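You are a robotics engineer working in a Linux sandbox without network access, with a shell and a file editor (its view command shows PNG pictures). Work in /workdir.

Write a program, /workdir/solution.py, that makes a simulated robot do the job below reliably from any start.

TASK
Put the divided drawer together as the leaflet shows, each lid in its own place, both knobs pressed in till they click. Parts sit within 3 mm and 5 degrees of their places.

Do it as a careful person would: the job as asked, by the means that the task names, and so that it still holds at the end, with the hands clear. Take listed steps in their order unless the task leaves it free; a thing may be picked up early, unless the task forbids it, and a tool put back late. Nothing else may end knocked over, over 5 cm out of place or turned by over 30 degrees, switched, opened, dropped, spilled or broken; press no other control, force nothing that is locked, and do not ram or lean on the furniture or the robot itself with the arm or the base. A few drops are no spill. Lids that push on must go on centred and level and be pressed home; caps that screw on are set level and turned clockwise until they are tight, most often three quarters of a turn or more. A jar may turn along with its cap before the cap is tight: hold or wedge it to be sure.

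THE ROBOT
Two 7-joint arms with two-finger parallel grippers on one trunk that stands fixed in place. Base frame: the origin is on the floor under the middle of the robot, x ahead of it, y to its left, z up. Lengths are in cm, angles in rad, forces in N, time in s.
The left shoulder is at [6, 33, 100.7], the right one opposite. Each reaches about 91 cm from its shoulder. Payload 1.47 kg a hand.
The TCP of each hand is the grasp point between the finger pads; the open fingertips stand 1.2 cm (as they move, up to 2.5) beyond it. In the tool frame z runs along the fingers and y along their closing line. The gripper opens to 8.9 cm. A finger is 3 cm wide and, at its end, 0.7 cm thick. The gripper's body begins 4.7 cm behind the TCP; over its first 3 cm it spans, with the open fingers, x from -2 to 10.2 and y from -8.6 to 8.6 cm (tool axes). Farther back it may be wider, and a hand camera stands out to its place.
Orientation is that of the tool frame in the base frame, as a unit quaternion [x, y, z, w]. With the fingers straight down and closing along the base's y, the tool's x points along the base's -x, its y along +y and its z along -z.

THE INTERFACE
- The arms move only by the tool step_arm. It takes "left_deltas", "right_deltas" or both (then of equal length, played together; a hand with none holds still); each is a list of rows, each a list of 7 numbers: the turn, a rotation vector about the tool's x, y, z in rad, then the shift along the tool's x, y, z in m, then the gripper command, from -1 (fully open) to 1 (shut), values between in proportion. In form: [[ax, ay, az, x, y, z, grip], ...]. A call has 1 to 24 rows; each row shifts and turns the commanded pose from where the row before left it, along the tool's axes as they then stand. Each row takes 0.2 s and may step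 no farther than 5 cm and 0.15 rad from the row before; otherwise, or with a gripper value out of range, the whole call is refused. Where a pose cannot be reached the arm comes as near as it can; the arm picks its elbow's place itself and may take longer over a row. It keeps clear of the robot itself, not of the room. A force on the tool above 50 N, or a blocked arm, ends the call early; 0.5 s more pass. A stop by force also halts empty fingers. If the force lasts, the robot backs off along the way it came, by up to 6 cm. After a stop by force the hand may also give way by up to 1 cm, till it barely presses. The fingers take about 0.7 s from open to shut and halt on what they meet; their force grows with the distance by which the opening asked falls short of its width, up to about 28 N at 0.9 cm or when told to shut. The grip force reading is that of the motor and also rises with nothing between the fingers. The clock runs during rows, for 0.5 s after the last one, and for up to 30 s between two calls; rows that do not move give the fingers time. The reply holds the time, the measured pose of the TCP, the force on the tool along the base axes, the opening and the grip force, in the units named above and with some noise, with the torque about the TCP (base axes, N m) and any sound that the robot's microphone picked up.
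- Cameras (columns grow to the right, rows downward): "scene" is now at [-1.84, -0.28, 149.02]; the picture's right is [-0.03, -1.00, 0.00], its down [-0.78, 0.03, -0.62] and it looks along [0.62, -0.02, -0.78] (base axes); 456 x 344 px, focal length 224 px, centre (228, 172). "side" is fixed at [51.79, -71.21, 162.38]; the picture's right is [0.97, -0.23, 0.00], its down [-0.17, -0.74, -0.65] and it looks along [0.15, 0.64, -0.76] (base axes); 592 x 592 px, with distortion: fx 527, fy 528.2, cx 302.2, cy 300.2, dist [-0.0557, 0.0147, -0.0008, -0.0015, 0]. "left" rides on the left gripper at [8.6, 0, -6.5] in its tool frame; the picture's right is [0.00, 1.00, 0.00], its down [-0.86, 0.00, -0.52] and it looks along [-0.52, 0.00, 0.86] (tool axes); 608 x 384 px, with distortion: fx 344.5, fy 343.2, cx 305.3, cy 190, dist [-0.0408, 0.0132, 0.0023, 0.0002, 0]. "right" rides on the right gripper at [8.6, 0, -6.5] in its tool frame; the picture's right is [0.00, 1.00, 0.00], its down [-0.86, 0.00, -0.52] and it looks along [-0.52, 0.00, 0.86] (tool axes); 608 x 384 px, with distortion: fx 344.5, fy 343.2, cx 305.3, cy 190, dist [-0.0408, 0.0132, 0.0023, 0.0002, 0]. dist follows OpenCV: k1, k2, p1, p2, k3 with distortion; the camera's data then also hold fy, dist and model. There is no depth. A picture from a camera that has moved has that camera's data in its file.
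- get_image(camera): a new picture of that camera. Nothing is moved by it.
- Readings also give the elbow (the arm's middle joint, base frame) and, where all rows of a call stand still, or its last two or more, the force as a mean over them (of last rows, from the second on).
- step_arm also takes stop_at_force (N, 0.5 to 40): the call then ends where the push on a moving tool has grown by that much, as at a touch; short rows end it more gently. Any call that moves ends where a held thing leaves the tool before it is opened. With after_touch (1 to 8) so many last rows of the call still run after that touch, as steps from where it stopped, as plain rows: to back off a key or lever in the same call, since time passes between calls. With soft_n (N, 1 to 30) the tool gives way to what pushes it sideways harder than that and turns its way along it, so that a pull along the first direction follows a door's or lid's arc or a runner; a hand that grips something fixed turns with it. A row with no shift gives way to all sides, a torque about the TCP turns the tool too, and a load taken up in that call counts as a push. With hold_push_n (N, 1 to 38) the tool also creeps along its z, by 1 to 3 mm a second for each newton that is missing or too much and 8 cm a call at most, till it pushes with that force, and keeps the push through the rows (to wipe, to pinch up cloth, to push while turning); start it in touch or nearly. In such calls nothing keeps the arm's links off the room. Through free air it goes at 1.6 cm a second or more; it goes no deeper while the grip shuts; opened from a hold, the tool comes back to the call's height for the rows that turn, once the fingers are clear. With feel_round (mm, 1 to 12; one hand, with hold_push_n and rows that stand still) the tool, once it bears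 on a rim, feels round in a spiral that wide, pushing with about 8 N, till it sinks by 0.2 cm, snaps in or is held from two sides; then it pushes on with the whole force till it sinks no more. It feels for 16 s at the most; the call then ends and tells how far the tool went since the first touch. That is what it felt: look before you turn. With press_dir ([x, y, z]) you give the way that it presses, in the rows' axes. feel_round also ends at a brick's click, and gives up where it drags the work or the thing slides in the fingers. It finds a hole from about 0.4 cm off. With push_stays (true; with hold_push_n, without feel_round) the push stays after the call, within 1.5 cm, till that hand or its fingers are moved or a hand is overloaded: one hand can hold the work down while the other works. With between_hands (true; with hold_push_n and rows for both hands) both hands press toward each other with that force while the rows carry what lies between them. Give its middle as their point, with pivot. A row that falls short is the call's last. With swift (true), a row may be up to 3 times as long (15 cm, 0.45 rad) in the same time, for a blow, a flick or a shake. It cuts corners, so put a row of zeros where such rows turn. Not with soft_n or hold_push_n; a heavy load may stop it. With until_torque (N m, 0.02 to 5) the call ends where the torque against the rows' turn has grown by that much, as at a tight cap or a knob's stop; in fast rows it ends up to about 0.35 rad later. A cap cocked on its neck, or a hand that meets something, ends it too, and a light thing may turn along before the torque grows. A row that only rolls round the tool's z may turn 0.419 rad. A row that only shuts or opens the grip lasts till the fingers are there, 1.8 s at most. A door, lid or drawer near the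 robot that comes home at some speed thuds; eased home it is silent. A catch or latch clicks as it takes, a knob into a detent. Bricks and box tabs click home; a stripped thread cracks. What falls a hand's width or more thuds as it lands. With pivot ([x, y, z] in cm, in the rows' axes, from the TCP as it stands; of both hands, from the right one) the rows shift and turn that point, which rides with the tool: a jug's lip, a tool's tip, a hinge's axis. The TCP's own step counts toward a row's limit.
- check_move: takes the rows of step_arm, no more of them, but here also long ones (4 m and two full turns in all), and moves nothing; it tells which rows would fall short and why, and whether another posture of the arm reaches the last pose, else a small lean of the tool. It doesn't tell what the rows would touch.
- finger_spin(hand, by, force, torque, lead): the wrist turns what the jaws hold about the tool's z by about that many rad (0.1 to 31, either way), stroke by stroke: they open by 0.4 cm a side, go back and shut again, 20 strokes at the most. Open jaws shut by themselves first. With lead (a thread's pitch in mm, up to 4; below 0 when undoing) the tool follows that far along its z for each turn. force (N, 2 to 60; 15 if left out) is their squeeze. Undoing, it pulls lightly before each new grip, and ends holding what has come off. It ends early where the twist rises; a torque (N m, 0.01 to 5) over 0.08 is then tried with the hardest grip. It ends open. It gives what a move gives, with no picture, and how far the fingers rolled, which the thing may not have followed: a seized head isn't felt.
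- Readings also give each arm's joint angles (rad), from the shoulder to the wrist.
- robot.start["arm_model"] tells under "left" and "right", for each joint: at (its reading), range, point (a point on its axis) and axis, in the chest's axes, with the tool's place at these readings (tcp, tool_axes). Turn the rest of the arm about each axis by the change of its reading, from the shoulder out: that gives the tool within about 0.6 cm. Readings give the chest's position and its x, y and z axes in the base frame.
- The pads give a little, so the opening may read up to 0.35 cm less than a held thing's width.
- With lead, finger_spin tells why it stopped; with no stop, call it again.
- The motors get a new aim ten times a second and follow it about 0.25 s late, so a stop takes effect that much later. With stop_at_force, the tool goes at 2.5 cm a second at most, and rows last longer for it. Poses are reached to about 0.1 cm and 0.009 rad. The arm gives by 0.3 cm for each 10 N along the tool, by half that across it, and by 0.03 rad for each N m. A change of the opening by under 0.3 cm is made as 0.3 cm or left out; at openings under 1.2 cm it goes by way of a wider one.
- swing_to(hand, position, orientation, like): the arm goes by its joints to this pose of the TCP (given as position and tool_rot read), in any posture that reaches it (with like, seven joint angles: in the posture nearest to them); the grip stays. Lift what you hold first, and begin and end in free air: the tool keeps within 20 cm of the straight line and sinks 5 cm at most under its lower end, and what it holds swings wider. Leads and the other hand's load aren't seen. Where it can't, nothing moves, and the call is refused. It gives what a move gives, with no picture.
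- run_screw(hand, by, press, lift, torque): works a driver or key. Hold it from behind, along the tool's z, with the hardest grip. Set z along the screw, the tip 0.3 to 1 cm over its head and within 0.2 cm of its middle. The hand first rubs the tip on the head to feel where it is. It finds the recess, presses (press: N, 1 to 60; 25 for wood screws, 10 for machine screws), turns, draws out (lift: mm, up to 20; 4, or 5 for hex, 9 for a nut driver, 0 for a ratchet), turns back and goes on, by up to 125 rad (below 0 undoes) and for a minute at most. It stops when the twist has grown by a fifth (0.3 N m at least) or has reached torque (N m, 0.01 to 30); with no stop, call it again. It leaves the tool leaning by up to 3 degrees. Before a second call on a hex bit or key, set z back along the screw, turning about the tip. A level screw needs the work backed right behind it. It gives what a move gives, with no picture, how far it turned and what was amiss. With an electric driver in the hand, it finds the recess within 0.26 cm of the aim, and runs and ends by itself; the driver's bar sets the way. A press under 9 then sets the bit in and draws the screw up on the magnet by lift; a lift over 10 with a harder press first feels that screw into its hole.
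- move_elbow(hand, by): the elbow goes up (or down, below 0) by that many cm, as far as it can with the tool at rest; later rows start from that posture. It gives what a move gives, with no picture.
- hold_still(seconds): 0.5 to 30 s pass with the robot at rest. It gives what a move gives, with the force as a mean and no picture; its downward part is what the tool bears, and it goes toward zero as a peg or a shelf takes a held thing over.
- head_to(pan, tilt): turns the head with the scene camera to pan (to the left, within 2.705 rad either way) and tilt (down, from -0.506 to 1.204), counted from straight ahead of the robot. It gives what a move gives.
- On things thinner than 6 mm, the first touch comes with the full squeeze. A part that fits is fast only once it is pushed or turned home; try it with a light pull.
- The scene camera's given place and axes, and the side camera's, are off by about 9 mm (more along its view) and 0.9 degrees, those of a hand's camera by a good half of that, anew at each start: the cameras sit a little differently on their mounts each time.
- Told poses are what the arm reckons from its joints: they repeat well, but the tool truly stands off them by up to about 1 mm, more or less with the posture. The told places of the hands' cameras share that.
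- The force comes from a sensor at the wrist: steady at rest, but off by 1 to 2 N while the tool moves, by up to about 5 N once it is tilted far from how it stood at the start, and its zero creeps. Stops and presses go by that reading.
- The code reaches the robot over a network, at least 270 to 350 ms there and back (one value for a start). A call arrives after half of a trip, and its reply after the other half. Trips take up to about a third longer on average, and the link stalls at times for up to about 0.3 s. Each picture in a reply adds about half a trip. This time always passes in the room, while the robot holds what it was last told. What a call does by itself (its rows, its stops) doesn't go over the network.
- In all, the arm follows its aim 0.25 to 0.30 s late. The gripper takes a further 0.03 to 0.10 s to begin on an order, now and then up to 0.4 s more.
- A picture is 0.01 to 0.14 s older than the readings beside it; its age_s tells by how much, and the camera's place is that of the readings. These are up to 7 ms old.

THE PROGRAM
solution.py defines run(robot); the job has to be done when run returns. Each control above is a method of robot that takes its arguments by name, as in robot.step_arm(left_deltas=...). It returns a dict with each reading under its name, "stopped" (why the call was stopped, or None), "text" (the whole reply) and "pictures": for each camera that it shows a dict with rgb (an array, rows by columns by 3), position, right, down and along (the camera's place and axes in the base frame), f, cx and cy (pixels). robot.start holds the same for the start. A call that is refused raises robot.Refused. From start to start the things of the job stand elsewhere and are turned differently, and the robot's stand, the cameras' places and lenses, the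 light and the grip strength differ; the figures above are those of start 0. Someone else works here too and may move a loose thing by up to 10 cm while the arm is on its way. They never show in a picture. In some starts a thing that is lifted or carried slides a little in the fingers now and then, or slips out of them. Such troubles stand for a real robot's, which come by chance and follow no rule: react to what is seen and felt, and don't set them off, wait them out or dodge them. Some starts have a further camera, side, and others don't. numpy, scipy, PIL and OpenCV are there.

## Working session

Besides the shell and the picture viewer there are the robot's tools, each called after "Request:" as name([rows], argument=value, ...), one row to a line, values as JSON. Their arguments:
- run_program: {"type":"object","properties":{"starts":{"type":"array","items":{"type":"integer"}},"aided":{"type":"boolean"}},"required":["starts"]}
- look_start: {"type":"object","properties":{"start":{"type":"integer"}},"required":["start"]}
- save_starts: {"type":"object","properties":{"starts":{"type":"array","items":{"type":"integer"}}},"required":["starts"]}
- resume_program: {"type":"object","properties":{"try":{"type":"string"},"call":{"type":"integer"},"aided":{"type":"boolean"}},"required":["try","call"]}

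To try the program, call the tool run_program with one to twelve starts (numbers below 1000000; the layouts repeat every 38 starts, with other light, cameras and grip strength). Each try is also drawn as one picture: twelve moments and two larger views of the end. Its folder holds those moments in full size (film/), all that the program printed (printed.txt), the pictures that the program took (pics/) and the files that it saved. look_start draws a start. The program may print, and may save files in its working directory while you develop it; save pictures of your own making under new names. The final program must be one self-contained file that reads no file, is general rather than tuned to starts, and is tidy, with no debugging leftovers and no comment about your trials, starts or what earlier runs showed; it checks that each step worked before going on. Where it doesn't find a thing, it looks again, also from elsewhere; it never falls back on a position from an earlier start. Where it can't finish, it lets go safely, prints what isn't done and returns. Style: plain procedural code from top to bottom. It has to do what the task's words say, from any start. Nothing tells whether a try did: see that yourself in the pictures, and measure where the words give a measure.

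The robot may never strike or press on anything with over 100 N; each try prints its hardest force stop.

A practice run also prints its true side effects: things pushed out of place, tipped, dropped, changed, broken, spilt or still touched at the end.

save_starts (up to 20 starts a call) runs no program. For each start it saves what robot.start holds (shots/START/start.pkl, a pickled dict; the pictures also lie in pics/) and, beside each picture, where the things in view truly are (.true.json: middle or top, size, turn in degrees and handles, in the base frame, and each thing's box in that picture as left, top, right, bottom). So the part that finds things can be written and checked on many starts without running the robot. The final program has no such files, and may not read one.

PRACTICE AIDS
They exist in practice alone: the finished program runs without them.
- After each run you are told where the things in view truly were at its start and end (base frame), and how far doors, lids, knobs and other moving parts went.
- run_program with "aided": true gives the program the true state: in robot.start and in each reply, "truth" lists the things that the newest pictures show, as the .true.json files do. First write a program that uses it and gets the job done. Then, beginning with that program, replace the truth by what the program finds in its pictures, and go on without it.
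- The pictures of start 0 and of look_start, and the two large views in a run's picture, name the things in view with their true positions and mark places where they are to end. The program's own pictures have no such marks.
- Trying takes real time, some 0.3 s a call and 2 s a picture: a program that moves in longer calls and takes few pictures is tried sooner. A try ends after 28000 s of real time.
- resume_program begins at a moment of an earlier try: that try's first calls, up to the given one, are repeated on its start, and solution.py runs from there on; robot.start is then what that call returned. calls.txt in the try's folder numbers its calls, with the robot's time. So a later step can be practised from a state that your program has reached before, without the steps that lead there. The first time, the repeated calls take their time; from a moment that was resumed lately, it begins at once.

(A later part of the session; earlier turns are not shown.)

```bash
cd /workdir; for d in runs/025*; do echo == $d; grep -h "  knob \|misses\|PUT.*knob" $d/log.txt | sed 's/  */ /g; s/\[ /[/g' | awk '{ if ($2=="knob") {print $1,$3,$4,$5,"|",$(NF-2),$(NF-1),$NF} else print $1,$2,$3,$4,$5}' | head -34; done | cut -c1-90 | paste - - | head -90
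```

```text
== runs/025_start114	[688] PUT left knob right
[708] [-0.906 -0.018 0.027 | [-0.05 -0.03 0.25]	[709] [-0.725 0.063 0.026 | [-1.24 -0.5 1.91]
[710] [-0.388 -0.016 -0.056 | [-0.3 0.43 0.35]	[711] [0.118 0.061 -0.066 | [-4.19 -0.87 1.96]
[730] PUT right knob right	[750] [-1.031 0.049 0.019 | [-2.2 0.15 0.61]
[751] [-0.773 0.026 0.008 | [-3.24 0.91 0.81]	[752] [-0.403 0.005 0.046 | [-3.66 0.9 0.66]
[753] SETBACK the right knob	[766] [-0.987 -0.019 0.178 | [-0.3 -0.02 0.09]
[767] [-0.737 -0.015 0.218 | [-2.48 -0.83 1.75]	[768] [-0.345 0.021 0.148 | [-1.52 -0.53 1.88]
[769] [0.214 0.117 0.107 | [-3.96 -0.38 1.17]	== runs/025_start117
== runs/025_start119	[701] PUT left knob left
[721] [-0.961 0.016 0.036 | 0.09 0.5 ]	[722] [-0.688 -0.035 -0.023 | [-0.31 -0.04 1.08]
[723] [-0.415 0.02 -0.033 | [0.13 -0.08 -0.03]	[724] [0.167 0.036 -0.033 | [-3.18 0.35 0.22]
[741] PUT right knob left	[761] [-0.925 0.004 0.076 | [-0.33 -0.04 -0.09]
[762] [-0.623 0.025 -0.035 | [0.16 -0.01 0.99]	[763] [-0.446 0.022 -0.046 | [-0.13 -0.1 0.09]
[764] [0.26 -0.087 -0.001 | [-3.62 0.22 0.23]	== runs/025_start121
[659] PUT left knob right	[679] [-1.12 0.027 -0.024 | [-2.32 -0.77 0.92]
[680] [-0.618 -0.045 0.046 | [-2.16 0.27 1.87]	[681] [-0.601 -0.047 -0.005 | [-4.97 -0.51 3.52]
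[682] SETBACK the left knob	[695] [-0.964 -0.001 0.122 | 0.11 -0.8 ]
[696] [-0.84 -0.035 0.181 | [-2.86 -0.41 -1.61]	[697] [-0.277 -0.022 0.16 | [-1.39 0.01 -2.48]
[698] [0.276 0. 0.22 | [-2.87 -0.8 -2.08]	[715] PUT right knob right
[735] [-1.001 -0.007 -0.003 | [0.08 0.11 -0.06]	[736] [-0.69 0.002 0.026 | -0.39 0.1 ]
[737] [-0.417 0.014 0.026 | [0.21 -1.25 0.45]	[738] [0.156 0.185 0.025 | [-3.38 -0.89 0.94]
== runs/025_start122	[723] PUT left knob right
[743] [-0.999 0.028 -0.083 | [-2.02 -0.19 -0.84]	[744] [-0.721 -0.106 -0.064 | [-2.66 -0.16 -2.26]
[745] [-0.426 0.014 0.086 | [-2.75 -1.62 -2.28]	[746] SETBACK the left knob
[759] [-1.034 -0.019 0.225 | [-3.12 0.16 0.56]	[760] [-0.745 -0.045 0.094 | [-3.72 -0.09 1.07]
[761] [-0.417 -0.016 0.132 | [-3.44 -0.74 -0.13]	[762] SETBACK the left knob
[775] [-1.153 -0.031 -0.208 | [-4.4 -1.35 1.51]	[776] [-0.604 0.009 -0.156 | [-3.14 -1.06 0.42]
[777] [-0.31 -0.031 -0.104 | [-2.77 -1.17 1.79]	[778] SETBACK the left knob
[791] [-1.05 0.147 0.028 | [-2.35 0. -0.11]	[792] [-0.678 0.12 0.087 | [-3.93 -0.67 0.71]
[793] [-0.462 0.18 -0.013 | [-3.62 -0.68 1.43]	[794] SETBACK the left knob
[807] [-1.009 -0.177 -0.011 | [-2.58 -0.28 0.83]	[808] [-0.674 -0.135 0.059 | -0.23 0.9 ]
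[809] [-0.544 -0.113 0.078 | [-4.18 -0.76 2.45]	[810] SETBACK the left knob
[823] [-0.968 0.012 0.045 | [-0.28 0.12 -0.09]	[824] [-0.859 -0.001 0.055 | -1.05 2.9 ]
[825] [-0.281 -0.043 -0.127 | [-0.22 0.07 0.22]	[826] [0.26 -0.031 -0.029 | [-3.85 -1.03 1.02]
[843] PUT right knob right	[863] [-0.984 -0.019 -0.012 | 0.35 -0.9 ]
[864] [-0.676 -0.034 0.009 | [-1.08 0.66 -1.57]	[865] [-0.389 0.005 -0.001 | [0.43 -0.3 -0.99]
[866] [0.12 0.12 0.028 | [-3.65 -0.06 0.41]	== runs/025_start127
[656] PUT left knob right	[676] [-0.926 -0.019 0.101 | [-0.12 0.01 0.02]
[677] [-0.888 0.016 0.061 | [-4.49 -1.1 3.48]	[678] [-0.239 -0.056 -0.11 | [-0.06 0.3 0.14]
[679] [0.176 0.049 -0.081 | [-3.42 -1.2 0.67]	[696] PUT right knob right
[716] [-1.015 -0.01 -0.017 | 0.36 -0.1 ]	[717] [-0.767 0.024 0.012 | [-2.72 0.12 0.59]
[718] [-0.403 -0.028 0.072 | [0.48 -0.29 0.98]	[719] [0.215 0.017 -0.02 | [-2.93 -0.81 1.93]
== runs/025_start130	== runs/025_start133
[719] PUT left knob right	[739] [-0.944 0.019 0.022 | [-1.62 -0.36 0.81]
[740] [-0.681 0.009 -0.047 | [0.37 0.09 0.25]	[741] [-0.444 -0.066 0.019 | [0.37 0.25 -0.33]
[742] [0.241 0.068 0.004 | -0.83 1.6 ]	[759] PUT right knob right
[779] [-0.979 -0.034 0.005 | [-0.13 0.26 -0.26]	[780] [-0.659 0.003 -0.026 | [-0.03 -1.07 -0.07]
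[781] [-0.476 0.04 0.003 | [-0.35 -0.28 -0.37]	[782] [0.263 0.182 -0. | [-3.5 -0.07 0.57]
== runs/025_start139	== runs/025_start144
[724] PUT left knob right	[744] [-1.081 0.049 -0.019 | -0.08 0.4 ]
[745] [-0.584 -0.031 0.042 | [-0.8 -0.41 1.34]	[746] [-0.598 -0.029 0.032 | [-3.04 -0.93 2.19]
[747] [0.512 0.007 -0.08 | -0.19 0. ]	[748] SETBACK the left knob
[761] [-0.931 0.021 0.151 | [-1.76 -0.74 0.62]	[762] [-0.718 0.016 0.111 | [-0.54 -0.46 -0.81]
[763] [-0.458 -0.018 0.12 | [-1.6 -0.3 -2.15]	[764] [0.413 -0.011 0.218 | [-2.8 -0.86 -2.64]
[781] PUT right knob right	[801] [-1.013 0.032 0.064 | [-0.34 -0.11 0.47]
[802] [-0.801 0.094 0.064 | [-2.95 -1.15 2.72]	[803] [-0.324 -0.055 -0.036 | [0.11 1.45 1.71]
[804] [0.236 -0.023 -0.075 | [-3.38 -0.1 2.02]	== runs/025_start147
== runs/025_start150	[653] PUT left knob left
[673] [-1.055 0.052 -0.005 | [-3.94 0.22 2.05]	[674] [-0.705 0.04 -0.013 | 0.39 2.3 ]
[675] [-0.215 0.029 0.057 | [-0.4 1.26 0.54]	[676] [0.314 -0.03 -0.035 | [-0.69 1.89 0.27]
[677] SETBACK the left knob	[690] [-0.915 0.061 0.14 | [-0.04 0.13 0.15]
[691] [-0.674 -0.036 0.1 | [0.15 1.03 -0.13]	[692] [-0.54 -0.026 0.119 | [-1.61 1.03 -2.09]
[693] [0.448 0.02 0.227 | [-2.51 1.62 -2.16]	[710] PUT right knob left
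[730] [-1.059 0.02 -0.003 | [-1.67 0.48 0.48]	[731] [-0.742 -0.018 0.096 | [-3.01 0.21 0.78]
[732] [-0.449 -0.07 0.026 | [-3.43 -0.5 1.21]	[733] SETBACK the right knob
[746] [-1.046 -0.028 0.159 | [-0.03 0.05 0.25]	[747] [-0.606 0.049 0.208 | [-0.24 -0.29 0.36]
[748] [-0.503 0.046 0.189 | [-0.25 0.26 1.76]	[749] [0.226 -0.097 0.108 | [-3.79 0.67 1.72]
```

```bash
cd /workdir; sed -n 1,60p src/30_vision.py | sed -n 7,48p; sed -n 145,226p src/30_vision.py
```

```text
def body(name, model, T, parent=None):
    return dict(name=name, model=model, T=T, parent=parent)


def chain(thing):
    """The thing and the bodies that it rides on, and the hand (or None) that they all hang on."""
    links = []
    while isinstance(thing, dict):
        links.append(thing)
        thing = thing["parent"]
    return links, thing


def place_of(thing, hands=None):
    links, hand = chain(thing)
    T = hands[hand] if hand else np.eye(4)
    for link in reversed(links):
        T = T @ link["T"]
    return T


def make_view(picture, mount, hands, hand=None, hiding=()):
    """A picture made ready for fitting. `mount` is the correction of its camera's told pose."""
    axes = np.array([picture["right"], picture["down"], picture["along"]], float).T
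    told = pose(Rotation.from_matrix(axes).as_matrix(), picture["position"])
    smooth = cv2.GaussianBlur(picture["rgb"].astype(np.float32), (0, 0), 0.8)
    grey = smooth.mean(2, keepdims=True)
    colour = np.concatenate([grey, smooth[..., :1] - smooth[..., 2:], smooth[..., 1:2] - grey], 2)
    colour[..., 1] *= 0.6
    slopes = [cv2.Sobel(colour, cv2.CV_32F, *order, ksize=3, scale=1 / 8) for order in ((1, 0), (0, 1))]
    noise = np.median(np.linalg.norm(slopes[0], axis=2))
    return dict(rgb=picture["rgb"], slopes=slopes, noise=max(noise, 0.5), told=told, hand=hand, hands=hands,
                mount=mount, error=dict(body("error", None, np.eye(4)), rest=np.eye(4)), hiding=list(hiding),
                focal=np.array([picture["f"], picture.get("fy", picture["f"])]),
                centre=np.array([picture["cx"], picture["cy"]]) - 0.5,
                dist=np.array(picture.get("dist", np.zeros(5)), float))


def camera_of(view):
    return view["told"] @ view["error"]["T"] @ view["mount"]["T"]




def match(view, targets, things, reach):
    """Candidate picture edges for the seen edge points of each target."""
    seen = [(thing, *edge_points(view, thing, things)) for thing in targets]
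    seen = [entry for entry in seen if len(entry[1])]
    if not seen:
        return []
    all_pixels, all_normals = (np.vstack([entry[k] for entry in seen]) for k in (2, 3))
    matches = []
    for thing, index, pixels, normals in seen:
        gap = all_pixels[None].astype(np.float32) - pixels[:, None].astype(np.float32)
        across = np.abs(gap[..., 0] * normals[:, :1] + gap[..., 1] * normals[:, 1:])
        lengthwise = np.abs(gap[..., 0] * normals[:, 1:] - gap[..., 1] * normals[:, :1])
        crowded = ((across > 0.8) & (across < 3.5) & (lengthwise < 4) & (np.abs(normals @ all_normals.T) > 0.9)).any(1)
        offsets, weights = find_edges(view, pixels, normals, reach)
        edges = thing["model"]["edges"][index]
        trust = np.where(crowded, 0.15, 1.0) / np.sqrt(1 + np.bincount(edges)[edges] / 4)
        matches.append(dict(view=view, thing=thing, index=index, normals=normals, trust=trust, weights=weights,
                            found=(pixels * normals).sum(1)[:, None] + offsets))
    return matches


def match_rows(entry, columns):
    """A match's misses in pixels, and how they change with the twists of the bodies in `columns`."""
    view, thing, normals = entry["view"], entry["thing"], entry["normals"]
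    points = apply(seen_place(view, thing), thing["model"]["points"][entry["index"]])
    misses = entry["found"] - (project(view, points) * normals).sum(1)[:, None]
    pull = np.c_[normals, -(normals * points[:, :2]).sum(1) / points[:, 2]] * view["focal"][0] / points[:, 2:]
    links, hand = chain(thing)
    movers = [(link, seen_place(view, link), 1) for link in links] + [(view["mount"], np.eye(4), -1)]
    if not (hand and hand == view["hand"]):
        movers.append((view["error"], inverse(view["mount"]["T"]), -1))
    rows = np.zeros((len(points), 6 * len(columns)))
    for mover, T, sign in movers:
        if id(mover) in columns:
            local = pull @ T[:3, :3]
            k = 6 * columns[id(mover)]
            rows[:, k:k + 6] = sign * np.c_[local, np.cross(apply(inverse(T), points), local)]
    return misses, rows


def fit(views, targets, things, free, reaches=(6, 3, 2)):
    """Moves the free bodies until the targets' edges lie on the pictures' edges.

    `free` lists (body, spread): how far it may be off along and about its own axes (cm, degrees).
    Each target is left with "seen", the number of its edge points in sight, "support", the share of them
    that were found, and "detail", that share with short edges counting as much as long ones.
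    """
    columns = {id(mover): k for k, (mover, _) in enumerate(free)}
    priors = [mover.get("rest", mover["T"]).copy() for mover, _ in free]
    stiffness = np.concatenate([np.maximum(np.r_[s[:3], np.radians(s[3:])], 1e-5) ** -2.0 for _, s in free])
    for reach in reaches:
        matches = [entry for view in views for entry in match(view, targets, things, reach + 1)]
        for width in np.geomspace(0.6 * reach, max(0.25 * reach, 0.6), 4):
            normal = np.diag(stiffness)
            gradient = -stiffness * np.concatenate([to_twist(inverse(prior) @ mover["T"])
                                                    for prior, (mover, _) in zip(priors, free)])
            for entry in matches:
                misses, rows = match_rows(entry, columns)
                likely = entry["weights"] * np.exp(-0.5 * (misses / width) ** 2)
                weights = likely / (likely.sum(1, keepdims=True) + 0.15) * entry["trust"][:, None] / 0.5 ** 2
                normal += rows.T @ (rows * weights.sum(1)[:, None])
                gradient += rows.T @ (weights * misses).sum(1)
            for (mover, _), twist in zip(free, np.linalg.solve(normal, gradient).reshape(-1, 6)):
                mover["T"] = mover["T"] @ from_twist(twist)
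    for thing in targets:
        own = [entry for entry in matches if entry["thing"] is thing]
        thing["seen"], thing["support"], thing["detail"] = 0, 0.0, 0.0
        if own:
            hits = np.concatenate([((np.abs(match_rows(entry, {})[0]) < 1.2) & (entry["weights"] > 0.1)).any(1) for entry in own])
            edges = np.concatenate([thing["model"]["edges"][entry["index"]] for entry in own])
            thing["seen"], thing["support"] = len(hits), hits.mean()
            thing["detail"] = np.average(hits, weights=1 / np.bincount(edges)[edges])
    spreads = np.sqrt(np.diag(np.linalg.inv(normal))).reshape(-1, 6)
    for (mover, _), spread in zip(free, spreads):
        mover["spread"] = np.r_[spread[:3], np.degrees(spread[3:])]
    return matches


# ---------------------------------------------------------------- searching pictures
```

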